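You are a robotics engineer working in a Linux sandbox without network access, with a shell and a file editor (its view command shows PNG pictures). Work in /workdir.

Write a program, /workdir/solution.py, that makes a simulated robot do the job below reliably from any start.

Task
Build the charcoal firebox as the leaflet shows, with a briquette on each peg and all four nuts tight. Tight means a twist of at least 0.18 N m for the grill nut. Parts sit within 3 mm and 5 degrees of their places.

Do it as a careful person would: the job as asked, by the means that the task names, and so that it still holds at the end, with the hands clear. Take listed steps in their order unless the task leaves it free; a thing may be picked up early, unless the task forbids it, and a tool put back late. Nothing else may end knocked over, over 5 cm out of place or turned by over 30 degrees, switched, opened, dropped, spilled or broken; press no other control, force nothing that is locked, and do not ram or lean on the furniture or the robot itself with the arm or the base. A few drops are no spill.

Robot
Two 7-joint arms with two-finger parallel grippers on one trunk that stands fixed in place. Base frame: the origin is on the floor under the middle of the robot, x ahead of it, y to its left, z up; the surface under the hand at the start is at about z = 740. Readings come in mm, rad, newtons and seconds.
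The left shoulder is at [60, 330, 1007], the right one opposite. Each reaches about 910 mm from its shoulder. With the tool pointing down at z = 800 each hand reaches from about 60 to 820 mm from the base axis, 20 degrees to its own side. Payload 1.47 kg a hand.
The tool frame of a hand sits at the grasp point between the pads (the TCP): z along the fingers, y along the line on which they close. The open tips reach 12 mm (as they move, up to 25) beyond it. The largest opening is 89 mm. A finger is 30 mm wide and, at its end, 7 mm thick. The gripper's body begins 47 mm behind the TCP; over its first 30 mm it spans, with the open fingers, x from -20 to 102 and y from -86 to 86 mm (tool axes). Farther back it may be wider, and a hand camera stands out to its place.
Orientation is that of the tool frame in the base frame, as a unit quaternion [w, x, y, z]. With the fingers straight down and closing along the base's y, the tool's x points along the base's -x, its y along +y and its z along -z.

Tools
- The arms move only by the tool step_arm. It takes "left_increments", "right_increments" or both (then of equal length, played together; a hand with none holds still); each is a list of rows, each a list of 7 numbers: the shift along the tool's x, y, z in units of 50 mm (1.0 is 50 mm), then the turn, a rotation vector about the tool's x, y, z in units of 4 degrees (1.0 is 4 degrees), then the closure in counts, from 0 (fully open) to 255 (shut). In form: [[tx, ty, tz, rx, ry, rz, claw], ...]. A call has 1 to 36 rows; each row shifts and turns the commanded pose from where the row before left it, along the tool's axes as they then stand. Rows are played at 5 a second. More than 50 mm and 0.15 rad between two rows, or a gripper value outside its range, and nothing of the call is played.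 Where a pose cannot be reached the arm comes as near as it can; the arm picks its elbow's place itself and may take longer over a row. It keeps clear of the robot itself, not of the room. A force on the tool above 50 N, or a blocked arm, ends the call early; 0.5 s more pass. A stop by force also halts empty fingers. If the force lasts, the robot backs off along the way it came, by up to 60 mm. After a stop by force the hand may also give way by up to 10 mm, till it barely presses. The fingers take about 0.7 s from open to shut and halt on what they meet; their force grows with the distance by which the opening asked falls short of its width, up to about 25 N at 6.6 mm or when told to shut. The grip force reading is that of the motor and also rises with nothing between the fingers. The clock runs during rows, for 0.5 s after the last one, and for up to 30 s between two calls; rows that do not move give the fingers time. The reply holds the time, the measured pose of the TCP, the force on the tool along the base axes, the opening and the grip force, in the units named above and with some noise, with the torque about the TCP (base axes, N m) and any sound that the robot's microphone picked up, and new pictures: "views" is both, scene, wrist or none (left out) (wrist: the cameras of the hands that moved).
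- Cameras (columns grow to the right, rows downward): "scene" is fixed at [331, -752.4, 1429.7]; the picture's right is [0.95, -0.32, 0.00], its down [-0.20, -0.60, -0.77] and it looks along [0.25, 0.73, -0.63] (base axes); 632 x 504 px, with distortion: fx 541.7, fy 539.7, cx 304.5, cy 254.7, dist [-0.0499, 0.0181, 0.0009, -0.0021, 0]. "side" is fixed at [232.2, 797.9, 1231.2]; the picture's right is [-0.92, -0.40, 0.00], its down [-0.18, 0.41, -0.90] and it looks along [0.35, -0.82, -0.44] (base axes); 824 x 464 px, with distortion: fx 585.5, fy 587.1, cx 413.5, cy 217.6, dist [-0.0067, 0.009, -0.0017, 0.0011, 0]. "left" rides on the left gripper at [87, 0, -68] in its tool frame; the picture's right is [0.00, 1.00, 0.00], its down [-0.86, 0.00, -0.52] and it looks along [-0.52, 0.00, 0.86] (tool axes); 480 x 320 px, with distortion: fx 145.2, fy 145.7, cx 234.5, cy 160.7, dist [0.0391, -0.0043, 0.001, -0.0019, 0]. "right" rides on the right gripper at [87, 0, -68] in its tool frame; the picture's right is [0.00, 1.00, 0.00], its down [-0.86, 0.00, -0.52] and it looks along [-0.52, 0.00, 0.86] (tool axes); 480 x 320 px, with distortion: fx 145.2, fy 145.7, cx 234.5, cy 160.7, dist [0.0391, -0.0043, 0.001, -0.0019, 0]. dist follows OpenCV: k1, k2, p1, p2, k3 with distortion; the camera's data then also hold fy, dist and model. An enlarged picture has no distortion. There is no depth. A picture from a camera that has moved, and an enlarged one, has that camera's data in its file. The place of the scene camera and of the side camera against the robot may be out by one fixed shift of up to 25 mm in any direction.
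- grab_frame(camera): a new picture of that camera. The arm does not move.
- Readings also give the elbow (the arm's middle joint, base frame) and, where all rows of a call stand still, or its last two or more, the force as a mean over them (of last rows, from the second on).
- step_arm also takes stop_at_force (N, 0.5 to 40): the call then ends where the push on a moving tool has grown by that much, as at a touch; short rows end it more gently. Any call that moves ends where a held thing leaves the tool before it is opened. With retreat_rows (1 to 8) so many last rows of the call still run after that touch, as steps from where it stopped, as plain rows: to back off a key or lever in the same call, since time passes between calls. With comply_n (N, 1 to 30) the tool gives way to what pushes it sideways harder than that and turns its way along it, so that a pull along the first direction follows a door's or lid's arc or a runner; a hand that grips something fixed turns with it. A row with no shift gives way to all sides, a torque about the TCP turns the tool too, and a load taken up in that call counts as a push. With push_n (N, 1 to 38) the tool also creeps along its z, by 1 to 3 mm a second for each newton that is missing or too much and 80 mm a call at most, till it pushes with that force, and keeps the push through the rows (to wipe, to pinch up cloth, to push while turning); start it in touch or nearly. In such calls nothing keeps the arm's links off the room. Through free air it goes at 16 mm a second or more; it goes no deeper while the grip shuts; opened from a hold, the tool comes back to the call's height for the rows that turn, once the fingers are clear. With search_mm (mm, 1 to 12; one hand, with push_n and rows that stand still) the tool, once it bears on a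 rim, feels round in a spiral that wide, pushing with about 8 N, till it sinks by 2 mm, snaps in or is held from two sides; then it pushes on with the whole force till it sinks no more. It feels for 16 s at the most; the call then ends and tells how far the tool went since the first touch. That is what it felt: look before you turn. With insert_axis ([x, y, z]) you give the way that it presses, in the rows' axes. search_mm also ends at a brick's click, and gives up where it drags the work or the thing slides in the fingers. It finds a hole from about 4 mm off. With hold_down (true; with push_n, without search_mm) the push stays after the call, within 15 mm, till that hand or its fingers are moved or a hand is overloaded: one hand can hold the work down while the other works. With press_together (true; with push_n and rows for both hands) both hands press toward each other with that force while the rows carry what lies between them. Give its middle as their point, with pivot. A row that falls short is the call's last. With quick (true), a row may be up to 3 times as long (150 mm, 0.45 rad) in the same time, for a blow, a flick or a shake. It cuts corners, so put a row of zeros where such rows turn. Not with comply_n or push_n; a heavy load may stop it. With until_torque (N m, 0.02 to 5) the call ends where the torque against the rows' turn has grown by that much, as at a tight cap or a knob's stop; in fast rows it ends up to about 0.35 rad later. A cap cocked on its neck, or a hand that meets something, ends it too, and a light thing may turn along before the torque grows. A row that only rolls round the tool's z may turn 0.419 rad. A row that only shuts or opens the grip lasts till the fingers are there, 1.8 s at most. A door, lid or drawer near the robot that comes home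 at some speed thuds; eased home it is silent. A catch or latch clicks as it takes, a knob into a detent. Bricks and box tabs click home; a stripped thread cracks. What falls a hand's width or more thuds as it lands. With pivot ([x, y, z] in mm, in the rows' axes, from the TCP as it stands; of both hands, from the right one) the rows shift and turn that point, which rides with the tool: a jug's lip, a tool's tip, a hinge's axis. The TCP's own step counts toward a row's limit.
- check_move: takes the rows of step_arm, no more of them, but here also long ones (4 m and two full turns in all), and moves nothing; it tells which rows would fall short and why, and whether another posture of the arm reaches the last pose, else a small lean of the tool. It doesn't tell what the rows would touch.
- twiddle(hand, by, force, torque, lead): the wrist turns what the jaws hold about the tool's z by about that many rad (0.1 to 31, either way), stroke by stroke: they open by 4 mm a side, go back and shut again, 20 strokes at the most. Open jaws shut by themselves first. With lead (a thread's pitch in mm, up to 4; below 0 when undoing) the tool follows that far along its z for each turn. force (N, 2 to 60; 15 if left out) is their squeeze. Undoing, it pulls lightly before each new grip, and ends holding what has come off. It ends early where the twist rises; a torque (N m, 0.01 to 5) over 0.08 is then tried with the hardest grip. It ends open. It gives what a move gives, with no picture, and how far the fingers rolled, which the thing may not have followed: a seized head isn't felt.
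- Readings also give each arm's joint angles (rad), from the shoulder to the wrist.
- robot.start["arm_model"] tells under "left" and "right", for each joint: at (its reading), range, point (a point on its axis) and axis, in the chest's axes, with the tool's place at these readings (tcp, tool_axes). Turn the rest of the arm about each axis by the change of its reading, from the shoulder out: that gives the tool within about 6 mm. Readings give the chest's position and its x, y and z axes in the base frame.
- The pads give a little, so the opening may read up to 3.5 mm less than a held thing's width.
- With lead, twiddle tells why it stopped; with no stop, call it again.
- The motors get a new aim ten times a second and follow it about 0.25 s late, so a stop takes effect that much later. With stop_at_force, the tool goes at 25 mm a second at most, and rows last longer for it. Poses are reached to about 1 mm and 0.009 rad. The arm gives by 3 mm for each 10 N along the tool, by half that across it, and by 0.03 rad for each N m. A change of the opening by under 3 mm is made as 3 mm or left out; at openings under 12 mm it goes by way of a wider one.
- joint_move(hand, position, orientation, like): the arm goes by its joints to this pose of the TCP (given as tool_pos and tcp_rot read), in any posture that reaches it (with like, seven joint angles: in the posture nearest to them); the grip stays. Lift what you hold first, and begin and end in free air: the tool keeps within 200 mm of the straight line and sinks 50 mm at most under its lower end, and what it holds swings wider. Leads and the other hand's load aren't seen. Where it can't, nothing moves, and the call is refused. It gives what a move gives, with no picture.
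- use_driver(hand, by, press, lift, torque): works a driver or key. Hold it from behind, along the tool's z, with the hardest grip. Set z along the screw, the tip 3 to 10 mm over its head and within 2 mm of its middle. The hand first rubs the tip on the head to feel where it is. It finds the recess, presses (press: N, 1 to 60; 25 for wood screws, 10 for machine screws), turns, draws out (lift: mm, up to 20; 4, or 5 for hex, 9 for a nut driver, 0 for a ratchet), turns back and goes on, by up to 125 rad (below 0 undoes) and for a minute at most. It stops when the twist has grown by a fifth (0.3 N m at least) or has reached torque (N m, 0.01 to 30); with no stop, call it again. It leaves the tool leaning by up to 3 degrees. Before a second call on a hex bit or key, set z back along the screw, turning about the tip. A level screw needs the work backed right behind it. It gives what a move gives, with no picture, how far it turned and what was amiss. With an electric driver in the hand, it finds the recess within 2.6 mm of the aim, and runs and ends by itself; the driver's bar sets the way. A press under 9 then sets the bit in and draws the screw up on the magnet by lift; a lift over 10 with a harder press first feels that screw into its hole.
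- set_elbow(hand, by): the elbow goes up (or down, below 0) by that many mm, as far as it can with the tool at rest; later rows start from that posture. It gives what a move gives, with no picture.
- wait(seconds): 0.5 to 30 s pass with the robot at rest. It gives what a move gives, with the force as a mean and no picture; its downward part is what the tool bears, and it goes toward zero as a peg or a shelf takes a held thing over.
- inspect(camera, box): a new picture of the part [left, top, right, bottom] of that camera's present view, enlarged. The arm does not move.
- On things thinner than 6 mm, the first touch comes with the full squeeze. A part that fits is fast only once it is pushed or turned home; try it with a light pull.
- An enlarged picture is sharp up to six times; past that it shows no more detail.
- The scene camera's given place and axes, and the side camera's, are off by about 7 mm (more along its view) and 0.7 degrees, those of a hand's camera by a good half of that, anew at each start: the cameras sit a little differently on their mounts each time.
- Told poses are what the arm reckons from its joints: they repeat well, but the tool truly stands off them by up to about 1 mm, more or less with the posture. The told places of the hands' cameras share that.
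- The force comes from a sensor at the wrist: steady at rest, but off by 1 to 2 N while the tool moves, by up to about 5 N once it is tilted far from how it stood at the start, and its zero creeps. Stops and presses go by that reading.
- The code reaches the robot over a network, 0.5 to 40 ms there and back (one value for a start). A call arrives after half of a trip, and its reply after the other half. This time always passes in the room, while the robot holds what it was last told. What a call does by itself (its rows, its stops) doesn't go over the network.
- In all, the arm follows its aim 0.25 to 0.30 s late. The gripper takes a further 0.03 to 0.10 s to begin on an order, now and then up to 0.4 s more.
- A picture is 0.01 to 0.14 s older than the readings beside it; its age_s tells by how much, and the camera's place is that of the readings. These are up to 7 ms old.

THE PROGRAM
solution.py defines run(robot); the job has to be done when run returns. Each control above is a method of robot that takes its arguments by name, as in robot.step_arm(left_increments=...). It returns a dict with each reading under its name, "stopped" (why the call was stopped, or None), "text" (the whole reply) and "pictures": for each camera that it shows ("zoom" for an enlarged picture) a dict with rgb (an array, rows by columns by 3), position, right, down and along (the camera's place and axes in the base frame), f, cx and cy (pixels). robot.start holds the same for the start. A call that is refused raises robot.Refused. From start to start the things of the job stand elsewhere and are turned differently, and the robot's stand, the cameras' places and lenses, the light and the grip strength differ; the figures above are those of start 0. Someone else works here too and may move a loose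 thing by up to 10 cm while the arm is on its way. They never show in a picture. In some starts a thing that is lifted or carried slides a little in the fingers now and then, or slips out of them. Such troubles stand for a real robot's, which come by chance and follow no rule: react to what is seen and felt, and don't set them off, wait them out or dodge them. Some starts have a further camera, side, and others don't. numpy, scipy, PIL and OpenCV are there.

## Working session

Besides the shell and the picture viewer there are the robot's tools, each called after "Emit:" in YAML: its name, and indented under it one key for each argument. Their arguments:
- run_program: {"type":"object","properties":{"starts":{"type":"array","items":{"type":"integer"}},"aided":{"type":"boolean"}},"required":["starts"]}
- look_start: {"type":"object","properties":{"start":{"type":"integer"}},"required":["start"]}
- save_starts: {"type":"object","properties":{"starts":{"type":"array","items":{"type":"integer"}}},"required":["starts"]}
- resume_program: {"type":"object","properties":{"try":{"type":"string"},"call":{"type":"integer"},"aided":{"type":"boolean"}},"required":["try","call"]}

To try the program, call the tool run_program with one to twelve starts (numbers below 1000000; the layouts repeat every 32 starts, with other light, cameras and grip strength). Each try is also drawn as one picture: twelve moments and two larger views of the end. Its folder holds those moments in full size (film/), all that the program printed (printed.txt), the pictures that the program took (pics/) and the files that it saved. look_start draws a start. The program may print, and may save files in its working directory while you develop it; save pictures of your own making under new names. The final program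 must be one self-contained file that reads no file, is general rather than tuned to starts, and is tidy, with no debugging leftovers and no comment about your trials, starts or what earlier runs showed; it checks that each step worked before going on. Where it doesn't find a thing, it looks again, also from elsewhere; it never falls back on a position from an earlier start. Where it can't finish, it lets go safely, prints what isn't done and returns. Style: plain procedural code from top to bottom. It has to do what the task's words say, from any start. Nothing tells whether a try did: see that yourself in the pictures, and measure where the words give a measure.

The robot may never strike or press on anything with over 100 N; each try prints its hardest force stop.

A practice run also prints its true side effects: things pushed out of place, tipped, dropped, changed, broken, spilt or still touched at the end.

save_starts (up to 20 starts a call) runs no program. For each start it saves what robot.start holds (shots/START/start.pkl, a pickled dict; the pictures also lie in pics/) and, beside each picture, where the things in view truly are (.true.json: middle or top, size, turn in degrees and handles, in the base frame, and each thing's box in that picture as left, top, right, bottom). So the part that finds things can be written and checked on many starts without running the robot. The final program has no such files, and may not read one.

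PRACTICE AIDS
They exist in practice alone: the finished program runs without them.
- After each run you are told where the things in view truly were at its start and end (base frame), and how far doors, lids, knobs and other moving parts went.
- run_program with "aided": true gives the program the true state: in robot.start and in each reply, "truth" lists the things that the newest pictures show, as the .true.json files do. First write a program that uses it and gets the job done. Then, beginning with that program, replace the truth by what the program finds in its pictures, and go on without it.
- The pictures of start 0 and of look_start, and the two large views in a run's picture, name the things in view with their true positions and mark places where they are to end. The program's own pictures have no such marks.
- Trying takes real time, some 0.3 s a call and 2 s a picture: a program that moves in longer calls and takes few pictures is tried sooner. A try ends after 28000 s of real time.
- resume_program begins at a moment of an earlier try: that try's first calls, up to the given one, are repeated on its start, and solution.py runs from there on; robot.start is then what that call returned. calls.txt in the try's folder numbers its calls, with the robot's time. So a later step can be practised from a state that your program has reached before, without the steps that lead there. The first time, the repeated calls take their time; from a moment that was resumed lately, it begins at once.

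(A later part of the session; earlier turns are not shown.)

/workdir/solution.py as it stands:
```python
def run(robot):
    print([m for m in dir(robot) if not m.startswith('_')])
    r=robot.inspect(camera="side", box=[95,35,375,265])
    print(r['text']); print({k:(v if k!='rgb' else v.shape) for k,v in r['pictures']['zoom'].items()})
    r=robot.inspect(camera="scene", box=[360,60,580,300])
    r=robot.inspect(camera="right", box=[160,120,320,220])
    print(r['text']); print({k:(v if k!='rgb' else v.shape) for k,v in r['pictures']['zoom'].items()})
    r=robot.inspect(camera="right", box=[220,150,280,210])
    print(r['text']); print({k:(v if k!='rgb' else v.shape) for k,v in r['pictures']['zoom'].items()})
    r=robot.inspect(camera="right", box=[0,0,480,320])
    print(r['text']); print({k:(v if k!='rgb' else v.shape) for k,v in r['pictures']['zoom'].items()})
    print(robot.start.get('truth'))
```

View /workdir/runs/003_start0/pics/001_zoom.png

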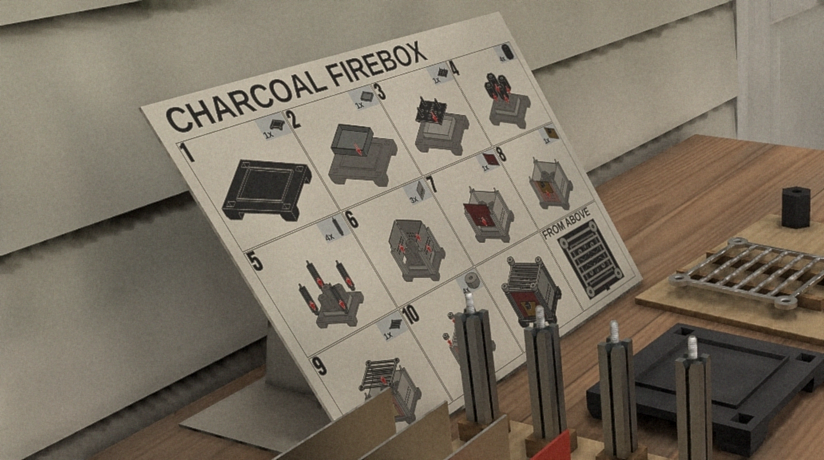

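View /workdir/runs/003_start0/film.png

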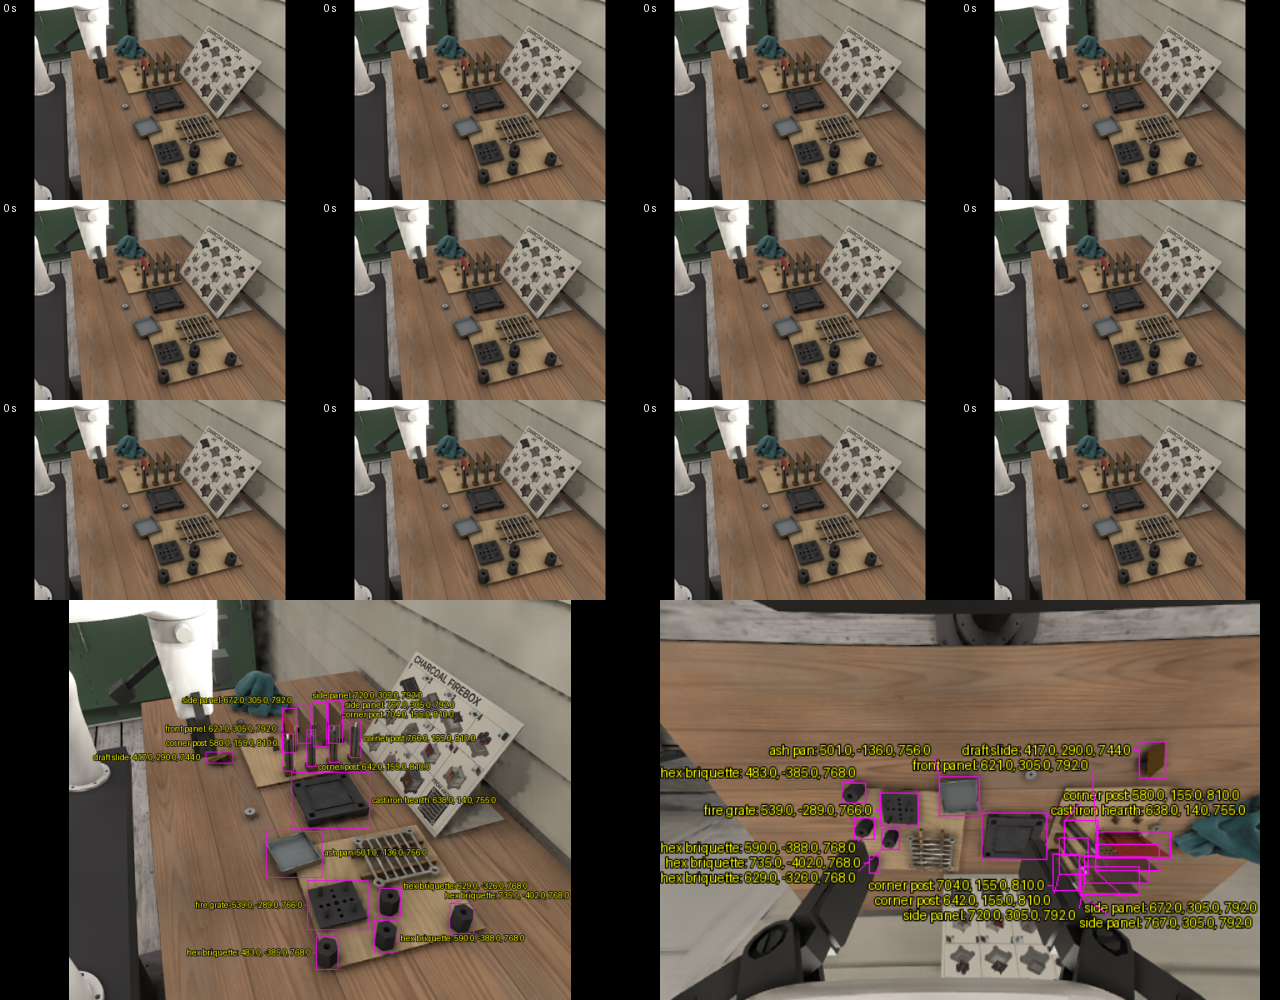

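View /workdir/runs/003_start0/pics/003_zoom.png

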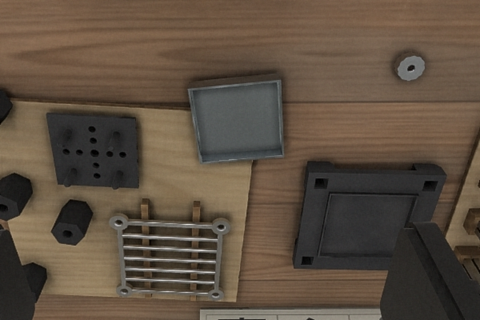

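```bash
cd /workdir; python3 -c "
import json,glob,numpy as np
for s in range(32):
    T={}
    for f in glob.glob(f'shots/{s}/pics/*.true.json'):
        for t in json.load(open(f))['things']:
            T[(t['name'],tuple(t['centre']))]=t
    o=f'{s:2d} '
    def g(n): return [t for t in T.values() if t['name']==n]
    def fm(t): return '%d,%d,%d/%d/%d'%(*t['centre'],t['yaw'],t['tilt'])
    o+='H '+fm(g('cast iron hearth')[0])+' P '+fm(sorted(g('corner post'),key=lambda t:t['centre'][0])[0])+' F '+fm(g('front panel')[0])+' S '+fm(g('draft slide')[0])+' A '+fm(g('ash pan')[0])+' G '+fm(g('fire grate')[0])+' B '+' '.join(fm(t) for t in g('hex briquette'))
    print(o)
    ex={t['name'] for t in T.values()}
print(ex)
"
```

```text
 0 H 638,14,755/178/0 P 580,155,810/-90/0 F 621,305,792/-90/2 S 417,290,744/28/65 A 501,-136,756/-84/0 G 539,-289,766/-94/0 B 483,-385,768/53/0 590,-388,768/-94/0 735,-402,768/142/0 629,-326,768/108/0
 1 H 592,101,755/-100/0 P 580,255,810/-90/0 F 621,405,792/-90/2 S 505,329,752/28/65 A 521,-54,756/-90/0 G 521,-175,766/-90/0 B 555,-326,760/151/0 714,-326,760/37/0 783,-185,764/-7/19 803,-302,760/116/0
 2 H 646,56,755/93/0 P 582,211,810/-88/0 F 618,362,792/-88/2 S 604,473,747/-147/77 A 476,-81,756/-39/0 G 532,-224,766/-88/0 B 610,-315,768/24/0 649,-243,768/81/0 529,-303,768/-97/0 765,-296,768/-177/0
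 3 H 626,120,755/-83/0 P 580,255,810/-90/0 F 621,405,792/-90/2 S 540,349,752/-65/65 A 520,-41,756/173/0 G 476,-178,763/150/6 B 576,-200,768/89/0 653,-238,768/34/0 699,-311,764/178/16 735,-211,768/-67/0
 4 H 594,-30,755/-94/0 P 580,105,810/-90/0 F 621,255,792/-90/2 S 545,206,752/79/65 A 483,-190,756/-8/0 G 525,-318,766/-87/0 B 654,-345,768/-27/0 606,-467,756/170/90 782,-474,760/0/0 737,-376,768/-147/0
 5 H 627,71,755/-86/0 P 572,201,810/-91/0 F 617,350,792/-91/2 S 487,471,744/-13/65 A 541,-94,756/34/0 G 549,-223,766/-91/0 B 527,-318,768/-91/0 657,-294,768/79/0 706,-359,765/154/20 756,-280,768/23/0
 6 H 581,64,755/-80/0 P 580,205,810/-90/0 F 621,355,792/-90/2 S 485,482,744/-104/65 A 499,-89,756/93/0 G 537,-226,766/-90/0 B 493,-376,760/78/0 555,-317,768/36/0 667,-363,764/0/14 682,-254,768/-114/0
 7 H 683,-27,755/-167/0 P 630,105,810/-90/0 F 671,255,792/-90/2 S 613,286,757/-98/90 A 587,-205,756/-90/0 G 544,-320,763/179/6 B 582,-435,768/2/0 766,-364,768/30/0 754,-433,768/147/0 822,-467,763/-138/14
 8 H 591,126,755/-92/0 P 588,251,810/-90/0 F 629,401,792/-90/2 S 396,422,744/-96/65 A 547,-50,756/115/0 G 512,-185,763/85/6 B 693,-268,768/148/0 651,-201,768/-72/0 493,-327,760/-124/0 798,-203,765/-123/20
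 9 H 572,-57,755/-95/0 P 587,110,810/-90/0 F 628,260,792/-90/2 S 564,362,747/87/77 A 541,-207,756/-93/0 G 500,-324,763/-175/6 B 704,-454,768/50/0 532,-486,756/4/90 609,-363,768/116/0 700,-382,768/-102/0
10 H 606,11,755/-108/0 P 580,155,810/-90/0 F 621,305,792/-90/2 S 586,422,747/-87/77 A 537,-155,756/-90/0 G 537,-276,766/-90/0 B 563,-366,768/-8/0 634,-335,768/-165/0 563,-428,760/115/0 807,-284,764/-20/15
11 H 582,184,755/-91/0 P 580,305,810/-90/0 F 621,455,792/-90/2 S 592,603,744/-43/65 A 494,4,756/70/0 G 537,-126,766/-90/0 B 473,-227,765/52/20 672,-277,760/177/0 805,-171,764/96/13 596,-227,768/43/0
12 H 574,61,755/-99/0 P 598,194,810/-90/0 F 639,344,792/-90/2 S 518,317,752/-74/65 A 526,-102,756/-88/0 G 481,-231,763/73/6 B 448,-332,756/-90/90 657,-367,760/-75/0 618,-278,768/103/0 770,-259,768/-179/0
13 H 675,123,755/-172/0 P 580,255,810/-90/0 F 621,405,792/-90/2 S 561,381,757/-64/90 A 504,-36,756/54/0 G 485,-180,763/22/6 B 781,-324,760/-86/0 504,-300,765/-104/21 589,-301,764/26/17 730,-269,768/178/0
14 H 662,-35,755/-100/0 P 630,105,810/-90/0 F 671,255,792/-90/2 S 618,255,773/-90/2 A 538,-202,756/163/0 G 538,-348,763/15/6 B 547,-479,756/-2/90 781,-478,760/159/0 670,-478,760/42/0 737,-355,768/-107/0
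15 H 682,0,755/-85/0 P 630,155,810/-90/0 F 671,305,792/-90/2 S 568,338,752/-179/65 A 558,-144,756/1/0 G 596,-268,766/-81/0 B 589,-374,768/166/0 668,-428,760/-111/0 530,-415,760/64/0 727,-308,768/71/0
16 H 662,-60,755/-92/0 P 580,105,810/-90/0 F 621,255,792/-90/2 S 352,262,744/-132/65 A 534,-228,756/-86/0 G 542,-348,766/-86/0 B 636,-372,768/57/0 629,-436,768/1/0 776,-439,768/83/0 477,-457,760/-117/0
17 H 624,-46,755/-79/0 P 595,118,810/-88/0 F 631,270,792/-88/2 S 569,287,757/-151/90 A 532,-247,756/-15/0 G 475,-367,763/89/6 B 554,-477,760/-90/0 698,-456,765/-5/19 764,-358,768/171/0 581,-367,768/72/0
18 H 592,16,755/-94/0 P 580,155,810/-90/0 F 621,305,792/-90/2 S 478,465,744/-82/65 A 510,-199,756/-124/0 G 495,-410,763/-138/4 B 700,-303,768/117/0 537,-297,768/119/0 802,-333,764/-176/17 762,-413,764/84/16
19 H 573,121,755/169/0 P 630,255,810/-90/0 F 671,405,792/-90/2 S 537,403,752/-178/65 A 572,-38,756/-90/0 G 539,-200,763/5/6 B 685,-196,768/48/0 587,-320,760/95/0 671,-329,760/-75/0 852,-234,760/-4/0
20 H 609,-27,755/-97/0 P 580,105,810/-90/0 F 621,255,792/-90/2 S 527,374,747/139/77 A 538,-178,756/-91/0 G 536,-299,766/-91/0 B 516,-476,760/148/0 752,-335,768/128/0 741,-455,756/-179/90 614,-462,760/-149/0
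21 H 673,109,755/164/0 P 640,249,810/-89/0 F 679,400,792/-89/2 S 610,423,757/-66/90 A 587,-55,756/-90/0 G 562,-170,766/-20/0 B 538,-323,760/-175/0 624,-273,768/-148/0 721,-251,768/32/0 857,-246,764/-138/15
22 H 710,118,755/-177/0 P 633,267,810/-91/0 F 678,415,792/-91/2 S 454,478,744/177/65 A 549,-36,756/-40/0 G 601,-172,766/-168/0 B 588,-290,768/-6/0 850,-300,764/-96/18 694,-245,768/-2/0 713,-318,760/1/0
23 H 680,12,755/-80/0 P 630,155,810/-90/0 F 671,305,792/-90/2 S 495,289,744/-38/65 A 587,-172,756/-87/0 G 592,-292,766/-87/0 B 509,-392,756/-88/90 624,-370,768/113/0 704,-375,768/120/0 810,-341,768/-127/0
24 H 597,59,755/-82/0 P 630,205,810/-90/0 F 671,355,792/-90/2 S 565,332,752/-171/65 A 565,-98,756/12/0 G 586,-255,766/-93/0 B 576,-354,765/-57/19 643,-363,763/-6/15 717,-286,768/114/0 785,-256,768/-21/0
25 H 615,48,755/-176/0 P 580,205,810/-90/0 F 621,355,792/-90/2 S 465,406,747/-151/77 A 507,-103,756/-89/0 G 495,-271,766/180/0 B 728,-260,768/-23/0 589,-273,768/23/0 798,-370,760/94/0 666,-305,768/12/0
26 H 520,149,755/-90/0 P 580,305,810/-90/0 F 621,455,792/-90/2 S 398,517,744/-54/65 A 537,-5,756/-90/0 G 537,-126,766/-90/0 B 526,-208,768/-143/0 686,-170,768/168/0 631,-166,768/89/0 731,-275,760/-131/0
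27 H 533,-46,755/176/0 P 580,105,810/-90/0 F 621,255,792/-90/2 S 566,368,746/42/62 A 492,-195,756/78/0 G 513,-322,766/-94/0 B 497,-477,756/161/90 631,-463,765/125/18 658,-414,768/11/0 876,-415,760/113/0
28 H 696,-2,755/-88/0 P 630,155,810/-90/0 F 671,305,792/-90/2 S 641,456,744/-25/65 A 587,-155,756/-90/0 G 529,-280,763/119/6 B 652,-367,768/82/0 868,-305,756/-63/90 772,-363,768/143/0 747,-427,760/-53/0
29 H 613,69,755/-94/0 P 580,205,810/-90/0 F 621,355,792/-90/2 S 450,335,744/-108/65 A 520,-86,756/74/0 G 522,-234,766/152/0 B 705,-275,768/109/0 607,-363,765/-74/17 641,-257,768/74/0 818,-348,756/-96/90
30 H 542,74,755/169/0 P 580,205,810/-90/0 F 621,355,792/-90/2 S 422,435,744/-36/65 A 480,-95,756/-91/0 G 533,-234,766/-179/0 B 490,-377,760/-79/0 580,-313,768/-88/0 693,-315,768/-23/0 755,-281,768/48/0
31 H 502,40,755/-87/0 P 580,205,810/-90/0 F 621,355,792/-90/2 S 569,483,744/178/65 A 537,-105,756/-90/0 G 537,-226,766/-90/0 B 799,-354,764/-113/17 629,-258,768/-6/0 561,-378,760/180/0 803,-259,760/115/0
{'hex briquette', 'ash pan', 'front panel', 'draft slide', 'fire grate', 'cast iron hearth', 'side panel', 'corner post'}
```

```bash
mkdir -p /workdir/dev; cd /workdir; cat > dev/base0.py <<'E'
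import numpy as np, cv2, math, pickle
from scipy.spatial.transform import Rotation as Rot
S={}
def q2R(q): return Rot.from_quat([q[1],q[2],q[3],q[0]]).as_matrix()
def R2q(R):
    x,y,z,w=Rot.from_matrix(R).as_quat(); return [w,x,y,z]
def Rz(d): return Rot.from_euler('z',d,degrees=True).as_matrix()
def Ry(d): return Rot.from_euler('y',d,degrees=True).as_matrix()
def Rx(d): return Rot.from_euler('x',d,degrees=True).as_matrix()
DOWN=np.diag([-1.,1,-1])
def note(r):
    for k,v in r.items():
        if k!='pictures': S[k]=v
    return r
def pose(h): return np.array(S[h+'_tool_pos'],float), q2R(S[h+'_tcp_rot'])
def rows_to(p0,R0,p1,R1,claw,step=40,astep=7.5):
    rv=Rot.from_matrix(R0.T@R1).as_rotvec()
    n=max(1,math.ceil(np.linalg.norm(p1-p0)/step),math.ceil(np.degrees(np.linalg.norm(rv))/astep))
    out=[];R=R0
    for i in range(n):
        out.append([*(R.T@(p1-p0)/n/50),*(np.degrees(rv)/n/4),claw]); R=R@Rot.from_rotvec(rv/n).as_matrix()
    return [[float(x) for x in r] for r in out]
def go(h,p,R,claw=None,step=40,**kw):
    if claw is None: claw=S.get(h+'claw',0)
    S[h+'claw']=claw
    p0,R0=pose(h)
    rows=rows_to(p0,R0,np.array(p,float),R,claw,step)
    r=note(S['robot'].step_arm(**{h+'_increments':rows},**kw))
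    p1,R1=pose(h)
    print('go',h,np.round(p,1),'err',np.round(p1-p,1),np.round(np.degrees(Rot.from_matrix(R1@R.T).as_rotvec()),2),r['stopped'],'t',r['t'])
    return r
CAMP=np.array([87.,0,-68]); CAMR=np.array([[0,-.857,-.515],[1,0,0],[0,-.515,.857]])
def campose(campos,target,up=(-1,0,0)):
    a=np.array(target,float)-campos; a/=np.linalg.norm(a)
    d=-np.array(up,float); d-=a*(d@a); d/=np.linalg.norm(d)
    C=np.c_[np.cross(d,a),d,a]
    R=Rot.from_matrix(C@CAMR.T).as_matrix()
    return np.array(campos)-R@CAMP,R
def zoom(h,target,half):
    p,R=pose(h); c=CAMR.T@(R.T@(np.array(target,float)-p)-CAMP)
    u,v=234.5+145.2*c[0]/c[2],160.7+145.2*c[1]/c[2]; w=half*145.2/c[2]
    box=[max(0,u-w*1.5),max(0,v-w),min(480,u+w*1.5),min(320,v+w)]
    return S['robot'].inspect(camera=h,box=[int(round(b)) for b in box])['pictures']['zoom']
E
cat > dev/t1.py <<'E'
def run(robot):
    S['robot']=robot; note(robot.start)
    h='right'
    p,R=campose(np.array([680,0,1040.]),[900,0,850],up=(0,0,-1))
    print(p,R)
    r=go(h,p,R); print(r['text'])
    robot.grab_frame(camera=h)
    for v in range(80,220,40):
        for u in range(130,320,60):
            robot.inspect(camera=h,box=[u,v,u+75,v+50])
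    robot.inspect(camera=h,box=[110,70,360,240])
E
cat dev/base0.py dev/t1.py > solution.py
```

```text
(no output)
```

Emit:
run_program:
  starts: [0]

```text
start 0: the program ran to its end; ended at 3 s after 19 calls; force stops 0; side effects: none; picture: runs/004_start0/film.png
truly, at the start (base frame, mm): cast iron hearth middle [638.0, 14.0, 755.0], turned 178.0 degrees; corner post middle [580.0, 155.0, 810.0], turned -90.0 degrees; corner post middle [642.0, 155.0, 810.0], turned -90.0 degrees; corner post middle [704.0, 155.0, 810.0], turned -90.0 degrees; corner post middle [766.0, 155.0, 810.0], turned -90.0 degrees; side panel middle [672.0, 305.0, 792.0], turned -90.0 degrees; side panel middle [720.0, 305.0, 792.0], turned -90.0 degrees; side panel middle [767.0, 305.0, 792.0], turned -90.0 degrees; front panel middle [621.0, 305.0, 792.0], turned -90.0 degrees; draft slide middle [417.0, 290.0, 744.0], turned 28.0 degrees; ash pan middle [501.0, -136.0, 756.0], turned -84.0 degrees; fire grate middle [539.0, -289.0, 766.0], turned -94.0 degrees; hex briquette middle [483.0, -385.0, 768.0], turned 53.0 degrees; hex briquette middle [590.0, -388.0, 768.0], turned -94.0 degrees; hex briquette middle [735.0, -402.0, 768.0], turned 142.0 degrees; hex briquette middle [629.0, -326.0, 768.0], turned 108.0 degrees
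truly, at the end (base frame, mm): cast iron hearth middle [638.0, 14.0, 755.0], turned 178.0 degrees; corner post middle [580.0, 155.0, 810.0], turned -90.0 degrees; corner post middle [642.0, 155.0, 810.0], turned -90.0 degrees; corner post middle [704.0, 155.0, 810.0], turned -90.0 degrees; corner post middle [766.0, 155.0, 810.0], turned -90.0 degrees; side panel middle [672.0, 305.0, 792.0], turned -90.0 degrees; side panel middle [720.0, 305.0, 792.0], turned -90.0 degrees; side panel middle [767.0, 305.0, 792.0], turned -90.0 degrees; front panel middle [621.0, 305.0, 792.0], turned -90.0 degrees; draft slide middle [417.0, 290.0, 744.0], turned 28.0 degrees; ash pan middle [501.0, -136.0, 756.0], turned -84.0 degrees; fire grate middle [539.0, -289.0, 766.0], turned -94.0 degrees; hex briquette middle [483.0, -385.0, 768.0], turned 53.0 degrees; hex briquette middle [590.0, -388.0, 768.0], turned -94.0 degrees; hex briquette middle [735.0, -402.0, 768.0], turned 142.0 degrees; hex briquette middle [629.0, -326.0, 768.0], turned 108.0 degrees
[7.83874481e+02 9.09505895e-15 1.00254213e+03] [[-9.50070952e-01 -5.15206002e-17  3.12033950e-01]
 [-1.77648549e-17  1.00000000e+00  1.11022302e-16]
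 [-3.12033950e-01  9.99358267e-17 -9.50070952e-01]]
go right [ 783.9    0.  1002.5] err [-48.1 -17.5   9. ] [0.1  2.08 0.13] None t 3.0
t: 3.0
left_tool_pos: [417.7, 199.4, 1034.6]
left_tcp_rot: [0.0, 0.0, 1.0, 0.0]
left_wrist_force: [0.3, 0.2, -0.4]
left_moment: [-0.04, 0.05, 0.0]
left_gripper_width: 88.8
left_gripper_force: 0.1
left_joint angles: [0.672, -0.346, -0.274, 2.18, -0.096, 1.297, -2.704]
left_elbow: [28.0, 372.9, 1300.0]
right_tool_pos: [735.8, -17.5, 1011.5]
right_tcp_rot: [0.14, -0.001, 0.99, 0.001]
right_wrist_force: [-1.0, 0.4, -0.5]
right_moment: [-0.07, -0.17, -0.03]
right_gripper_width: 88.8
right_gripper_force: 0.1
right_joint angles: [0.545, 1.075, -0.396, 0.361, 0.241, 1.47, -2.738]
right_elbow: [311.0, -202.0, 1103.9]
right hand out of reach, approached as far as the arm can: row 11 (row 11: the arm is stretched; short by 14.0 mm and 0.017 rad)
right joints allow a turn about the tool's z of: [5.76, -0.349]
chest position: [-0.0, -0.1, 1007.0]
chest axes: [[1.0, 0.0, 0.0], [0.0, 1.0, 0.0], [0.0, 0.0, 1.0]]
```

```bash
cd /workdir; ls runs/004_start0/pics | grep png | tr '\n' ' '; cat > dev/mos.py <<'E'
import sys,cv2,numpy as np
def mosaic(ims,cols,scale=1.0,labels=None):
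    h=max(i.shape[0] for i in ims); w=max(i.shape[1] for i in ims)
    rows=-(-len(ims)//cols); M=np.zeros((rows*h,cols*w,3),np.uint8)
    for k,i in enumerate(ims):
        i=i.copy()
        if labels: cv2.putText(i,str(labels[k]),(3,14),0,0.5,(0,255,255),1)
        M[k//cols*h:k//cols*h+i.shape[0],k%cols*w:k%cols*w+i.shape[1]]=i
    return M if scale==1 else cv2.resize(M,None,fx=scale,fy=scale,interpolation=cv2.INTER_AREA if scale<1 else cv2.INTER_CUBIC)
if __name__=='__main__':
    out,cols,scale=sys.argv[1],int(sys.argv[2]),float(sys.argv[3]); fs=sys.argv[4:]
    cv2.imwrite(out,mosaic([cv2.imread(f) for f in fs],cols,scale,[f.split('/')[-1][:-4] for f in fs]))
E
python3 - <<'E'
import cv2
im=cv2.imread(sorted(__import__('glob').glob('/workdir/runs/004_start0/pics/*zoom.png'))[-1])
cv2.imwrite('/workdir/pics/a.png',cv2.resize(cv2.rotate(im,cv2.ROTATE_180),None,fx=2,fy=2,interpolation=cv2.INTER_CUBIC))
E
```

```text
000_left.png 000_right.png 000_scene.png 000_side.png 002_right.png 003_zoom.png 004_zoom.png 005_zoom.png 006_zoom.png 007_zoom.png 008_zoom.png 009_zoom.png 010_zoom.png 011_zoom.png 012_zoom.png 013_zoom.png 014_zoom.png 015_zoom.png 016_zoom.png 017_zoom.png 018_zoom.png 019_zoom.png 
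```

View /workdir/pics/a.png

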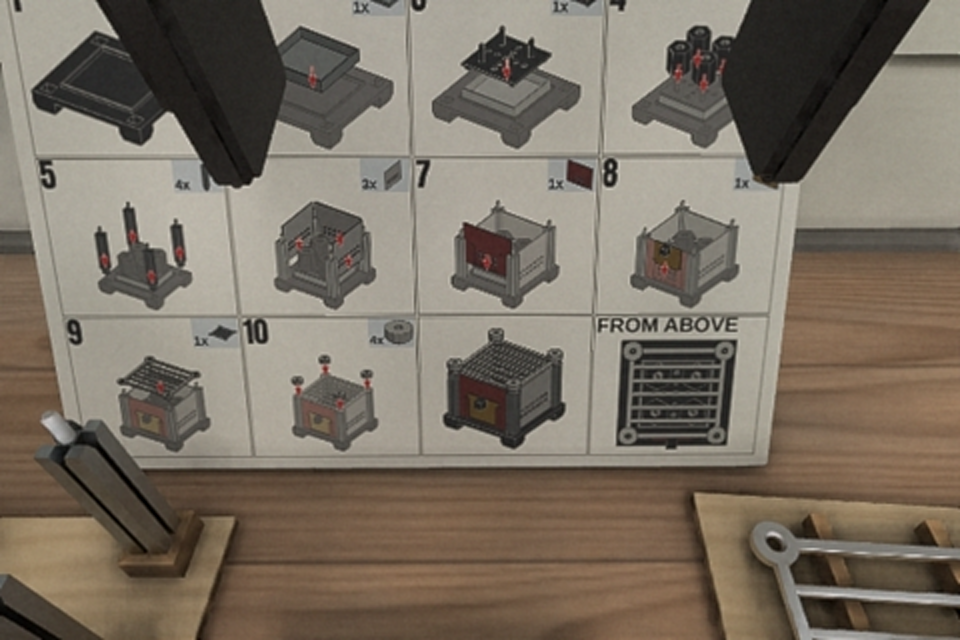

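```bash
cd /workdir; python3 - <<'E'
import cv2,json,numpy as np
# stitch the enlarged tiles into one picture
M=np.zeros((1300,1700,3),np.uint8)
for k in range(3,19):
    im=cv2.imread(f'runs/004_start0/pics/{k:03d}_zoom.png'); j=json.load(open(f'runs/004_start0/pics/{k:03d}_zoom.json'))
    s=1000/j['f']; A=np.array([[s,0,850-s*j['cx']],[0,s,650-s*j['cy']]])
    w=cv2.warpAffine(im,A,(1700,1300),flags=cv2.INTER_CUBIC); m=cv2.warpAffine(np.ones(im.shape[:2],np.uint8),A,(1700,1300),flags=cv2.INTER_NEAREST)
    m=cv2.erode(m,np.ones((5,5)))>0
    M[m]=w[m]
M=cv2.rotate(M,cv2.ROTATE_180)
cv2.imwrite('pics/a.png',np.clip(M[150:950,100:1500]*1.4,0,255).astype(np.uint8))
E
```

```text
(no output)
```

View /workdir/pics/a.png

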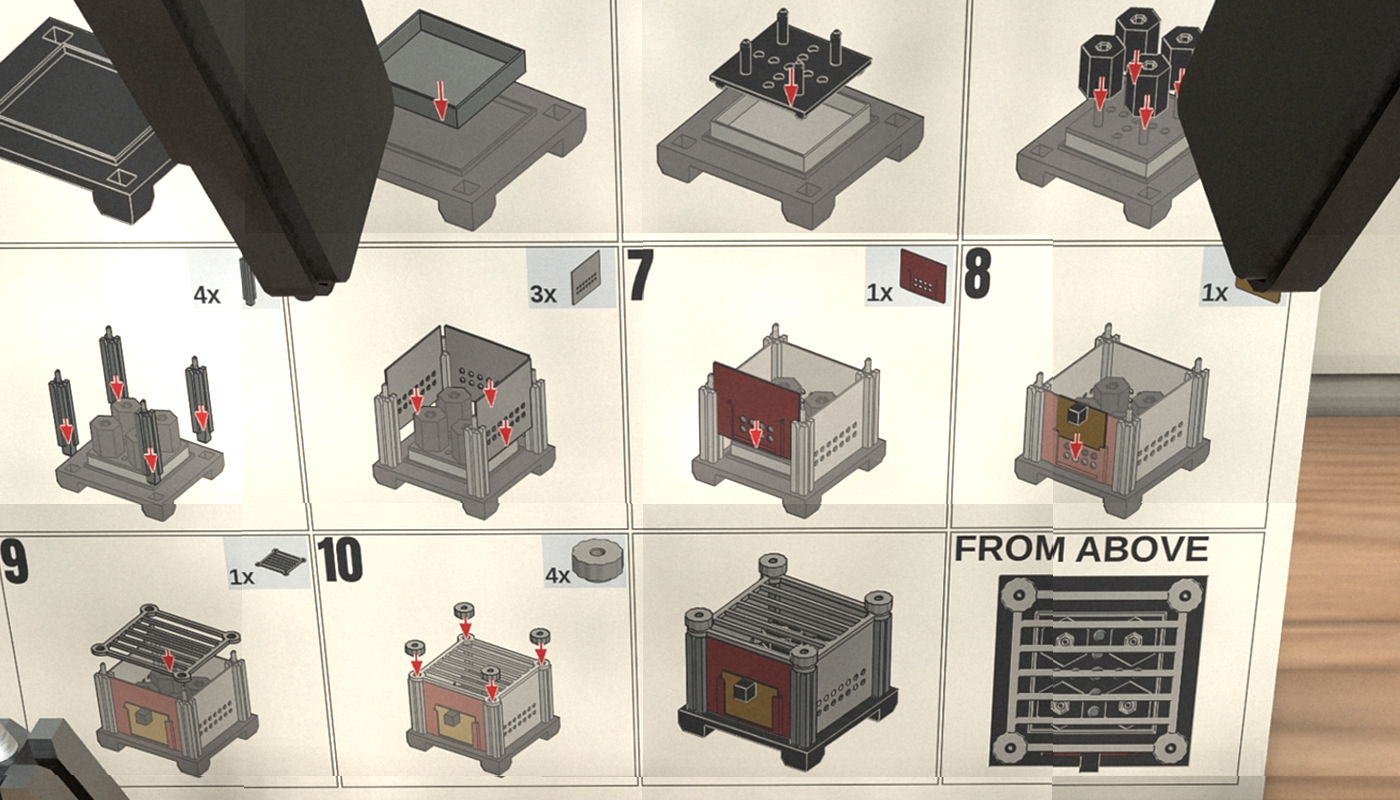

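```bash
cd /workdir; cat > dev/base0.py <<'E'
import numpy as np, cv2, math, pickle
from scipy.spatial.transform import Rotation as Rot
S={'shots':[]}
def q2R(q): return Rot.from_quat([q[1],q[2],q[3],q[0]]).as_matrix()
def R2q(R):
    x,y,z,w=Rot.from_matrix(R).as_quat(); return [w,x,y,z]
def Rz(d): return Rot.from_euler('z',d,degrees=True).as_matrix()
def Ry(d): return Rot.from_euler('y',d,degrees=True).as_matrix()
def Rx(d): return Rot.from_euler('x',d,degrees=True).as_matrix()
def rv2R(v): return Rot.from_rotvec(v).as_matrix()
def R2rv(R): return Rot.from_matrix(R).as_rotvec()
DOWN=np.diag([-1.,1,-1])
SH={'left':np.array([60,330,1007.]),'right':np.array([60,-330,1007.])}
def note(r):
    for k,v in r.items():
        if k!='pictures': S[k]=v
    return r
def pose(h): return np.array(S[h+'_tool_pos'],float), q2R(S[h+'_tcp_rot'])
def split(h,p,R):
    z=R[:,2]; ax=np.cross([0,0,-1.],z); s=np.linalg.norm(ax)
    tilt=ax/s*math.atan2(s,-z[2]) if s>1e-9 else np.zeros(3)
    Y=rv2R(-tilt)@R@DOWN; psi=math.degrees(math.atan2(Y[1,0],Y[0,0]))
    w=p-247*z-SH[h]; az=math.degrees(math.atan2(w[1],w[0]))
    return tilt,az+(psi-az)%360
def rows_to(h,p0,R0,p1,R1,claw,step=40,astep=7.5):
    t0,y0=split(h,p0,R0); t1,y1=split(h,p1,R1)
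    n=max(1,math.ceil(np.linalg.norm(p1-p0)/step),math.ceil((abs(y1-y0)+np.degrees(np.linalg.norm(t1-t0)))/astep))
    out=[];R=R0
    for i in range(1,n+1):
        Rn=rv2R(t0+(t1-t0)*i/n)@Rz(y0+(y1-y0)*i/n)@DOWN
        out.append([*(R.T@(p1-p0)/n/50),*(np.degrees(R2rv(R.T@Rn))/4),claw]); R=Rn
    return [[float(x) for x in r] for r in out]
def go(h,p,R,claw=None,step=40,say=True,**kw):
    if claw is None: claw=S.get(h+'claw',0)
    S[h+'claw']=claw
    p0,R0=pose(h); p=np.array(p,float)
    rows=rows_to(h,p0,R0,p,R,claw,step)
    for i in range(0,len(rows),36):
        r=note(S['robot'].step_arm(**{h+'_increments':rows[i:i+36]},**kw))
        if r['stopped']: break
    p1,R1=pose(h)
    if say: print('go',h,np.round(p,1),'err',np.round(p1-p,1),np.round(np.degrees(R2rv(R1@R.T)),2),r['stopped'],'t',r['t'],'F',r[h+'_wrist_force'],'w',r[h+'_gripper_width'],[l for l in r['text'].split('\n') if ':' not in l[:24] and 'allow a turn' not in l])
    return r
CAMP=np.array([87.,0,-68]); CAMR=np.array([[0,-.8572,-.515],[1,0,0],[0,-.515,.8572]])
def campose(target,dist,az,el,off=0):
    """camera looks along azimuth az, el degrees below level; the target lies off degrees above the picture's middle"""
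    a=Rz(az)@np.array([math.cos(math.radians(el)),0,-math.sin(math.radians(el))])
    R=Rz(az)@Ry(el-off-59)@DOWN
    return np.array(target,float)-dist*a-R@CAMP,R
def zoom(h,target,half,tag=''):
    p,R=pose(h); c=CAMR.T@(R.T@(np.array(target,float)-p)-CAMP)
    u,v=234.5+145.2*c[0]/c[2],160.7+145.2*c[1]/c[2]; w=half*145.2/c[2]
    box=[max(0,u-w*1.5),max(0,v-w),min(480,u+w*1.5),min(320,v+w)]
    pic=S['robot'].inspect(camera=h,box=[int(round(b)) for b in box])['pictures']['zoom']
    pic=dict(pic,hand=h,tag=tag,tool=pose(h),box=box,q=S[h+'_joint angles'],width=S[h+'_gripper_width']); S['shots'].append(pic)
    return pic
def save(name='shots.pkl'): pickle.dump(S['shots'],open(name,'wb'))
E
cat > dev/t2.py <<'E'
def run(robot):
    S['robot']=robot; note(robot.start)
    def view(h,t,d,az,el,off,zs,tag):
        p,R=campose(t,d,az,el,off); go(h,p,R)
        for tt,half in zs: zoom(h,tt or t,half,tag)
    H=[638,14,770]
    go('right',[400,-350,1050],Rz(60)@DOWN)
    for az,el in ((0,85),(60,80),(120,85),(180,85),(270,80)):
        view('left',H,240,az,el,20,[(None,105)],'hearth')
    view('left',[580,-44,770],170,270,80,20,[(None,35)],'socket')
    view('left',[580,-44,770],200,310,45,10,[(None,35),(H,90)],'socket')
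    view('left',[580,155,850],170,330,50,10,[(None,35),([580,155,770],35),([642,155,810],80)],'post')
    view('left',[580,155,860],170,270,88,25,[(None,30),([642,155,860],30)],'post')
    view('left',[621,305,800],210,340,40,10,[(None,65),([615,280,790],35),([568,305,755],35)],'front')
    view('left',[621,305,800],200,270,85,25,[(None,50),([568,305,755],35),([720,305,800],80)],'front')
    view('left',[672,305,800],260,240,45,10,[(None,110)],'front')
    view('left',[417,290,750],170,270,80,20,[(None,45)],'slide')
    view('left',[417,290,750],250,300,25,0,[(None,45)],'slide')
    view('left',[417,290,750],250,200,35,0,[(None,45)],'slide')
    view('left',[417,290,750],250,110,30,0,[(None,45)],'slide')
    view('left',[450,15,750],160,270,80,20,[(None,30)],'nut')
    view('left',[450,15,750],220,280,35,0,[(None,30)],'nut')
    go('left',[400,350,1050],Rz(-60)@DOWN)
    for az,el in ((350,85),(300,80),(240,85),(180,85),(90,80)):
        view('right',H,240,az,el,20,[(None,105)],'hearth')
    view('right',[501,-136,760],200,90,85,20,[(None,65)],'pan')
    view('right',[501,-136,760],230,60,40,10,[(None,55)],'pan')
    view('right',[539,-289,760],200,90,85,20,[(None,65)],'grate')
    view('right',[539,-289,760],250,30,30,0,[(None,50)],'grate')
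    view('right',[483,-385,770],170,60,85,20,[(None,32)],'briq')
    view('right',[483,-385,770],230,50,35,5,[(None,35)],'briq')
    view('right',[690,-200,770],230,90,85,20,[(None,85)],'grill')
    view('right',[690,-200,770],230,60,40,10,[(None,70),([632,-260,765],35)],'grill')
    save()
E
cat dev/base0.py dev/t2.py > solution.py
```

```text
(no output)
```

Emit:
run_program:
  starts: [0]

```text
start 0: the program ran to its end; ended at 101 s after 75 calls; force stops 0; side effects: none; picture: runs/005_start0/film.png
truly, at the start (base frame, mm): cast iron hearth middle [638.0, 14.0, 755.0], turned 178.0 degrees; corner post middle [580.0, 155.0, 810.0], turned -90.0 degrees; corner post middle [642.0, 155.0, 810.0], turned -90.0 degrees; corner post middle [704.0, 155.0, 810.0], turned -90.0 degrees; corner post middle [766.0, 155.0, 810.0], turned -90.0 degrees; side panel middle [672.0, 305.0, 792.0], turned -90.0 degrees; side panel middle [720.0, 305.0, 792.0], turned -90.0 degrees; side panel middle [767.0, 305.0, 792.0], turned -90.0 degrees; front panel middle [621.0, 305.0, 792.0], turned -90.0 degrees; draft slide middle [417.0, 290.0, 744.0], turned 28.0 degrees; ash pan middle [501.0, -136.0, 756.0], turned -84.0 degrees; fire grate middle [539.0, -289.0, 766.0], turned -94.0 degrees; hex briquette middle [483.0, -385.0, 768.0], turned 53.0 degrees; hex briquette middle [590.0, -388.0, 768.0], turned -94.0 degrees; hex briquette middle [735.0, -402.0, 768.0], turned 142.0 degrees; hex briquette middle [629.0, -326.0, 768.0], turned 108.0 degrees
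truly, at the end (base frame, mm): cast iron hearth middle [638.0, 14.0, 755.0], turned 178.0 degrees; corner post middle [580.0, 155.0, 810.0], turned -90.0 degrees; corner post middle [642.0, 155.0, 810.0], turned -90.0 degrees; corner post middle [704.0, 155.0, 810.0], turned -90.0 degrees; corner post middle [766.0, 155.0, 810.0], turned -90.0 degrees; side panel middle [672.0, 305.0, 792.0], turned -90.0 degrees; side panel middle [720.0, 305.0, 792.0], turned -90.0 degrees; side panel middle [767.0, 305.0, 792.0], turned -90.0 degrees; front panel middle [621.0, 305.0, 792.0], turned -90.0 degrees; draft slide middle [417.0, 290.0, 744.0], turned 28.0 degrees; ash pan middle [501.0, -136.0, 756.0], turned -84.0 degrees; fire grate middle [539.0, -289.0, 766.0], turned -94.0 degrees; hex briquette middle [483.0, -385.0, 768.0], turned 53.0 degrees; hex briquette middle [590.0, -388.0, 768.0], turned -94.0 degrees; hex briquette middle [735.0, -402.0, 768.0], turned 142.0 degrees; hex briquette middle [629.0, -326.0, 768.0], turned 108.0 degrees
 88.8 ['left hand out of reach, approached as far as the arm can: row 8 (row 8: the arm is stretched; short by 18.0 mm and 0.07 rad)']
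go left [417.  233.7 847.9] err [ 0.  -0.2  0.6] [ 0.05 -0.41  0.16] None t 42.6 F [0.3, 0.2, 0.3] w 88.8 []
go left [358.8 390.8 847.9] err [-0.4  0.6  0.1] [ 0.05  0.08 -0.38] None t 45.0 F [-0.2, 0.0, -0.1] w 88.8 []
go left [508.8 323.4 866.7] err [ 0.6  0.2 -0.9] [0.06 0.41 0.  ] None t 49.5 F [-0.3, -0.6, -0.2] w 88.8 []
go left [453.7 189.  857.7] err [ 0.8 -0.2  0.9] [-0.26 -0.17  0.34] None t 53.7 F [-0.2, -0.2, 0.4] w 88.8 []
go left [450.  -43.  838.1] err [-0.3  0.5 -0.9] [ 0.05  0.08 -0.08] None t 59.3 F [0.3, -0.4, 0.1] w 88.8 []
go left [437.3  87.  849.5] err [-0.8  0.3  0.3] [ 0.35 -0.23  0.09] None t 60.9 F [0.1, 0.2, -0.2] w 88.8 []
go left [ 400.  350. 1050.] err [ 1.8  0.5 -0.5] [-0.26  0.02 -0.1 ] None t 63.2 F [0.1, 0.3, 0.0] w 88.8 []
go right [695.6   3.8 932.4] err [-28.1 -31.    8.2] [ -2.54  -0.11 -25.08] None t 71.9 F [0.5, 0.0, 0.2] w 88.8 ['right hand out of reach, approached as far as the arm can: row 1 (row 1: the arm is stretched; short by 7.0 mm and 0.07 rad)']
go right [660.1 -24.2 936.8] err [0.  0.5 0.9] [-0.32 -0.02 -0.26] None t 73.4 F [-0.3, 0.0, 0.1] w 88.8 []
go right [608.8 -36.7 932.4] err [-0.4  0.1 -1.1] [ 0.48  0.05 -0.03] None t 75.8 F [0.0, 0.0, 0.2] w 88.8 []
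go right [579.5  14.  932.4] err [ 0.7 -0.9  0.4] [-0.24 -0.07  0.22] None t 78.1 F [-0.3, 0.0, -0.3] w 88.8 []
go right [638.   58.1 936.8] err [-0.1  0.2 -0. ] [ 0.03 -0.16 -0.16] None t 81.5 F [-0.4, 0.0, 0.3] w 88.8 []
go right [501.  -74.  882.5] err [-0.2 -0.4  0.7] [ 0.24 -0.06  0.33] None t 83.2 F [0.0, -0.3, 0.2] w 88.8 []
go right [ 467.4 -194.1  890.5] err [-0.3  0.6  0.2] [-0.32  0.07 -0.07] None t 85.6 F [-1.0, 1.5, 0.5] w 88.8 []
go right [ 539.  -227.   882.5] err [ 0.1 -0.7  0.1] [ 0.17  0.16 -0.09] None t 88.0 F [-0.3, -0.3, -0.2] w 88.8 []
go right [ 445.9 -342.7  867.7] err [-0.5  0.7 -0.6] [-0.15 -0.03 -0.24] None t 91.2 F [-1.6, 1.4, -0.3] w 88.8 []
go right [ 515.3 -329.1  862.6] err [0.6 0.3 0.8] [ 0.01 -0.16  0.48] None t 93.7 F [-0.2, -0.4, -0.3] w 88.8 []
go right [ 432.  -445.8  884.6] err [-0.5 -0.  -0.3] [-0.    0.13 -0.13] None t 95.8 F [-0.9, 1.5, 0.0] w 88.8 []
go right [ 690.  -140.6  922.4] err [ 0.6 -1.3  0.3] [-0.08  0.08 -0.  ] None t 98.6 F [0.3, -0.6, -0.5] w 88.8 []
go right [ 656.4 -258.1  900.5] err [-0.5  1.3  0.6] [-0.11 -0.07 -0.07] None t 100.9 F [-0.7, 1.7, 0.1] w 88.8 []
```

```bash
cd /workdir; d=$(ls -d runs/* | tail -1); ls $d; cut -c1-200 $d/printed.txt
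```

```text
calls.txt
film
film.png
pics
printed.txt
shots.pkl
solution.py
go right [ 400. -350. 1050.] err [-0.2 -0.5 -1.5] [0.4  0.23 0.  ] None t 9.3 F [0.1, -0.6, 0.4] w 88.8 []
go left [696.5  14.  932.4] err [-29.6  19.3  10.2] [ 0.12 -0.61  0.11] None t 11.9 F [0.1, 0.2, 0.3] w 88.8 ['left hand out of reach, approached as far as the arm can: row 9 (row 9: the arm is stretc
go left [660.1  52.2 936.8] err [-0.3 -0.5  0.3] [ 0.03 -0.19  0.16] None t 14.2 F [-0.2, 0.2, 0.2] w 88.8 []
go left [608.8  64.7 932.4] err [0.1 0.4 0. ] [-0.42  0.15  0.02] None t 16.7 F [0.1, -0.4, 0.1] w 88.8 []
go left [579.5  14.  932.4] err [-0.   0.5 -0.3] [ 0.23 -0.07 -0.1 ] None t 19.1 F [0.7, 0.3, -0.3] w 88.8 []
go left [638.  -30.1 936.8] err [-0.5 -1.1  0.2] [ 0.22 -0.08 -0.  ] None t 22.2 F [-0.6, -0.1, 0.0] w 88.8 []
go left [ 580.  -100.3  867.9] err [0.  1.  0.9] [-0.27  0.08  0.  ] None t 23.7 F [0.1, 0.7, -0.4] w 88.8 []
go left [558.  -17.7 884.7] err [ 0.5 -0.1 -0.5] [ 0.02  0.03 -0.09] None t 26.1 F [-0.4, 0.1, 0.0] w 88.8 []
go left [575.8 157.4 944.3] err [-1.   0.2  0.6] [-0.07  0.17 -0.24] None t 27.6 F [-0.2, -0.4, -0.2] w 88.8 []
go left [580.   78.9 956. ] err [ 1.1 -0.3 -0.5] [ 0.13 -0.09  0.16] None t 30.6 F [0.0, -0.1, 0.3] w 88.8 []
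go left [572.3 322.7 917.7] err [-0.5 -0.3 -0.1] [-0.12 -0.15  0.11] None t 34.0 F [0.0, 0.2, 0.2] w 88.8 []
go left [621.  236.6 929.7] err [ 0.2 -0.1 -0.9] [ 0.21  0.24 -0.08] None t 37.5 F [-0.1, -0.6, 0.7] w 88.8 []
go left [710.4 371.4 957.1] err [-10.1 -14.2  -3. ] [ 2.9  -0.39  3.09] None t 40.0 F [-0.1, 0.3, -0.5] w 88.8 ['left hand out of reach, approached as far as the arm can: row 8 (row 8: the arm is stre
go left [417.  233.7 847.9] err [ 0.  -0.2  0.6] [ 0.05 -0.41  0.16] None t 42.6 F [0.3, 0.2, 0.3] w 88.8 []
go left [358.8 390.8 847.9] err [-0.4  0.6  0.1] [ 0.05  0.08 -0.38] None t 45.0 F [-0.2, 0.0, -0.1] w 88.8 []
go left [508.8 323.4 866.7] err [ 0.6  0.2 -0.9] [0.06 0.41 0.  ] None t 49.5 F [-0.3, -0.6, -0.2] w 88.8 []
go left [453.7 189.  857.7] err [ 0.8 -0.2  0.9] [-0.26 -0.17  0.34] None t 53.7 F [-0.2, -0.2, 0.4] w 88.8 []
go left [450.  -43.  838.1] err [-0.3  0.5 -0.9] [ 0.05  0.08 -0.08] None t 59.3 F [0.3, -0.4, 0.1] w 88.8 []
go left [437.3  87.  849.5] err [-0.8  0.3  0.3] [ 0.35 -0.23  0.09] None t 60.9 F [0.1, 0.2, -0.2] w 88.8 []
go left [ 400.  350. 1050.] err [ 1.8  0.5 -0.5] [-0.26  0.02 -0.1 ] None t 63.2 F [0.1, 0.3, 0.0] w 88.8 []
go right [695.6   3.8 932.4] err [-28.1 -31.    8.2] [ -2.54  -0.11 -25.08] None t 71.9 F [0.5, 0.0, 0.2] w 88.8 ['right hand out of reach, approached as far as the arm can: row 1 (row 1: the arm is s
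go right [660.1 -24.2 936.8] err [0.  0.5 0.9] [-0.32 -0.02 -0.26] None t 73.4 F [-0.3, 0.0, 0.1] w 88.8 []
go right [608.8 -36.7 932.4] err [-0.4  0.1 -1.1] [ 0.48  0.05 -0.03] None t 75.8 F [0.0, 0.0, 0.2] w 88.8 []
go right [579.5  14.  932.4] err [ 0.7 -0.9  0.4] [-0.24 -0.07  0.22] None t 78.1 F [-0.3, 0.0, -0.3] w 88.8 []
go right [638.   58.1 936.8] err [-0.1  0.2 -0. ] [ 0.03 -0.16 -0.16] None t 81.5 F [-0.4, 0.0, 0.3] w 88.8 []
go right [501.  -74.  882.5] err [-0.2 -0.4  0.7] [ 0.24 -0.06  0.33] None t 83.2 F [0.0, -0.3, 0.2] w 88.8 []
go right [ 467.4 -194.1  890.5] err [-0.3  0.6  0.2] [-0.32  0.07 -0.07] None t 85.6 F [-1.0, 1.5, 0.5] w 88.8 []
go right [ 539.  -227.   882.5] err [ 0.1 -0.7  0.1] [ 0.17  0.16 -0.09] None t 88.0 F [-0.3, -0.3, -0.2] w 88.8 []
go right [ 445.9 -342.7  867.7] err [-0.5  0.7 -0.6] [-0.15 -0.03 -0.24] None t 91.2 F [-1.6, 1.4, -0.3] w 88.8 []
go right [ 515.3 -329.1  862.6] err [0.6 0.3 0.8] [ 0.01 -0.16  0.48] None t 93.7 F [-0.2, -0.4, -0.3] w 88.8 []
go right [ 432.  -445.8  884.6] err [-0.5 -0.  -0.3] [-0.    0.13 -0.13] None t 95.8 F [-0.9, 1.5, 0.0] w 88.8 []
go right [ 690.  -140.6  922.4] err [ 0.6 -1.3  0.3] [-0.08  0.08 -0.  ] None t 98.6 F [0.3, -0.6, -0.5] w 88.8 []
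go right [ 656.4 -258.1  900.5] err [-0.5  1.3  0.6] [-0.11 -0.07 -0.07] None t 100.9 F [-0.7, 1.7, 0.1] w 88.8 []
```

```bash
cd /workdir; cp runs/005_start0/shots.pkl dev/geo0.pkl; cat > dev/show.py <<'E'
import sys,pickle,cv2,numpy as np
sys.path.insert(0,'/workdir/dev')
from mos import mosaic
def bright(rgb,g=0.6):
    return (255*(rgb[...,::-1]/255.)**g).astype(np.uint8)
if __name__=='__main__':
    sh=pickle.load(open(sys.argv[1],'rb')); cols=int(sys.argv[2]); sc=float(sys.argv[3]); idx=[int(a) for a in sys.argv[4:]] or range(len(sh))
    cv2.imwrite('/workdir/pics/a.png',mosaic([bright(sh[i]['rgb']) for i in idx],cols,sc,[f"{i} {sh[i].get('tag','')}" for i in idx]))
E
python3 dev/show.py dev/geo0.pkl 4 1 $(seq 0 19); cp pics/a.png pics/b.png;  python3 dev/show.py dev/geo0.pkl 4 1 20 21 22 23 24 25 31 32 33 34 35 36 37 38 39
```

```text
(no output)
```

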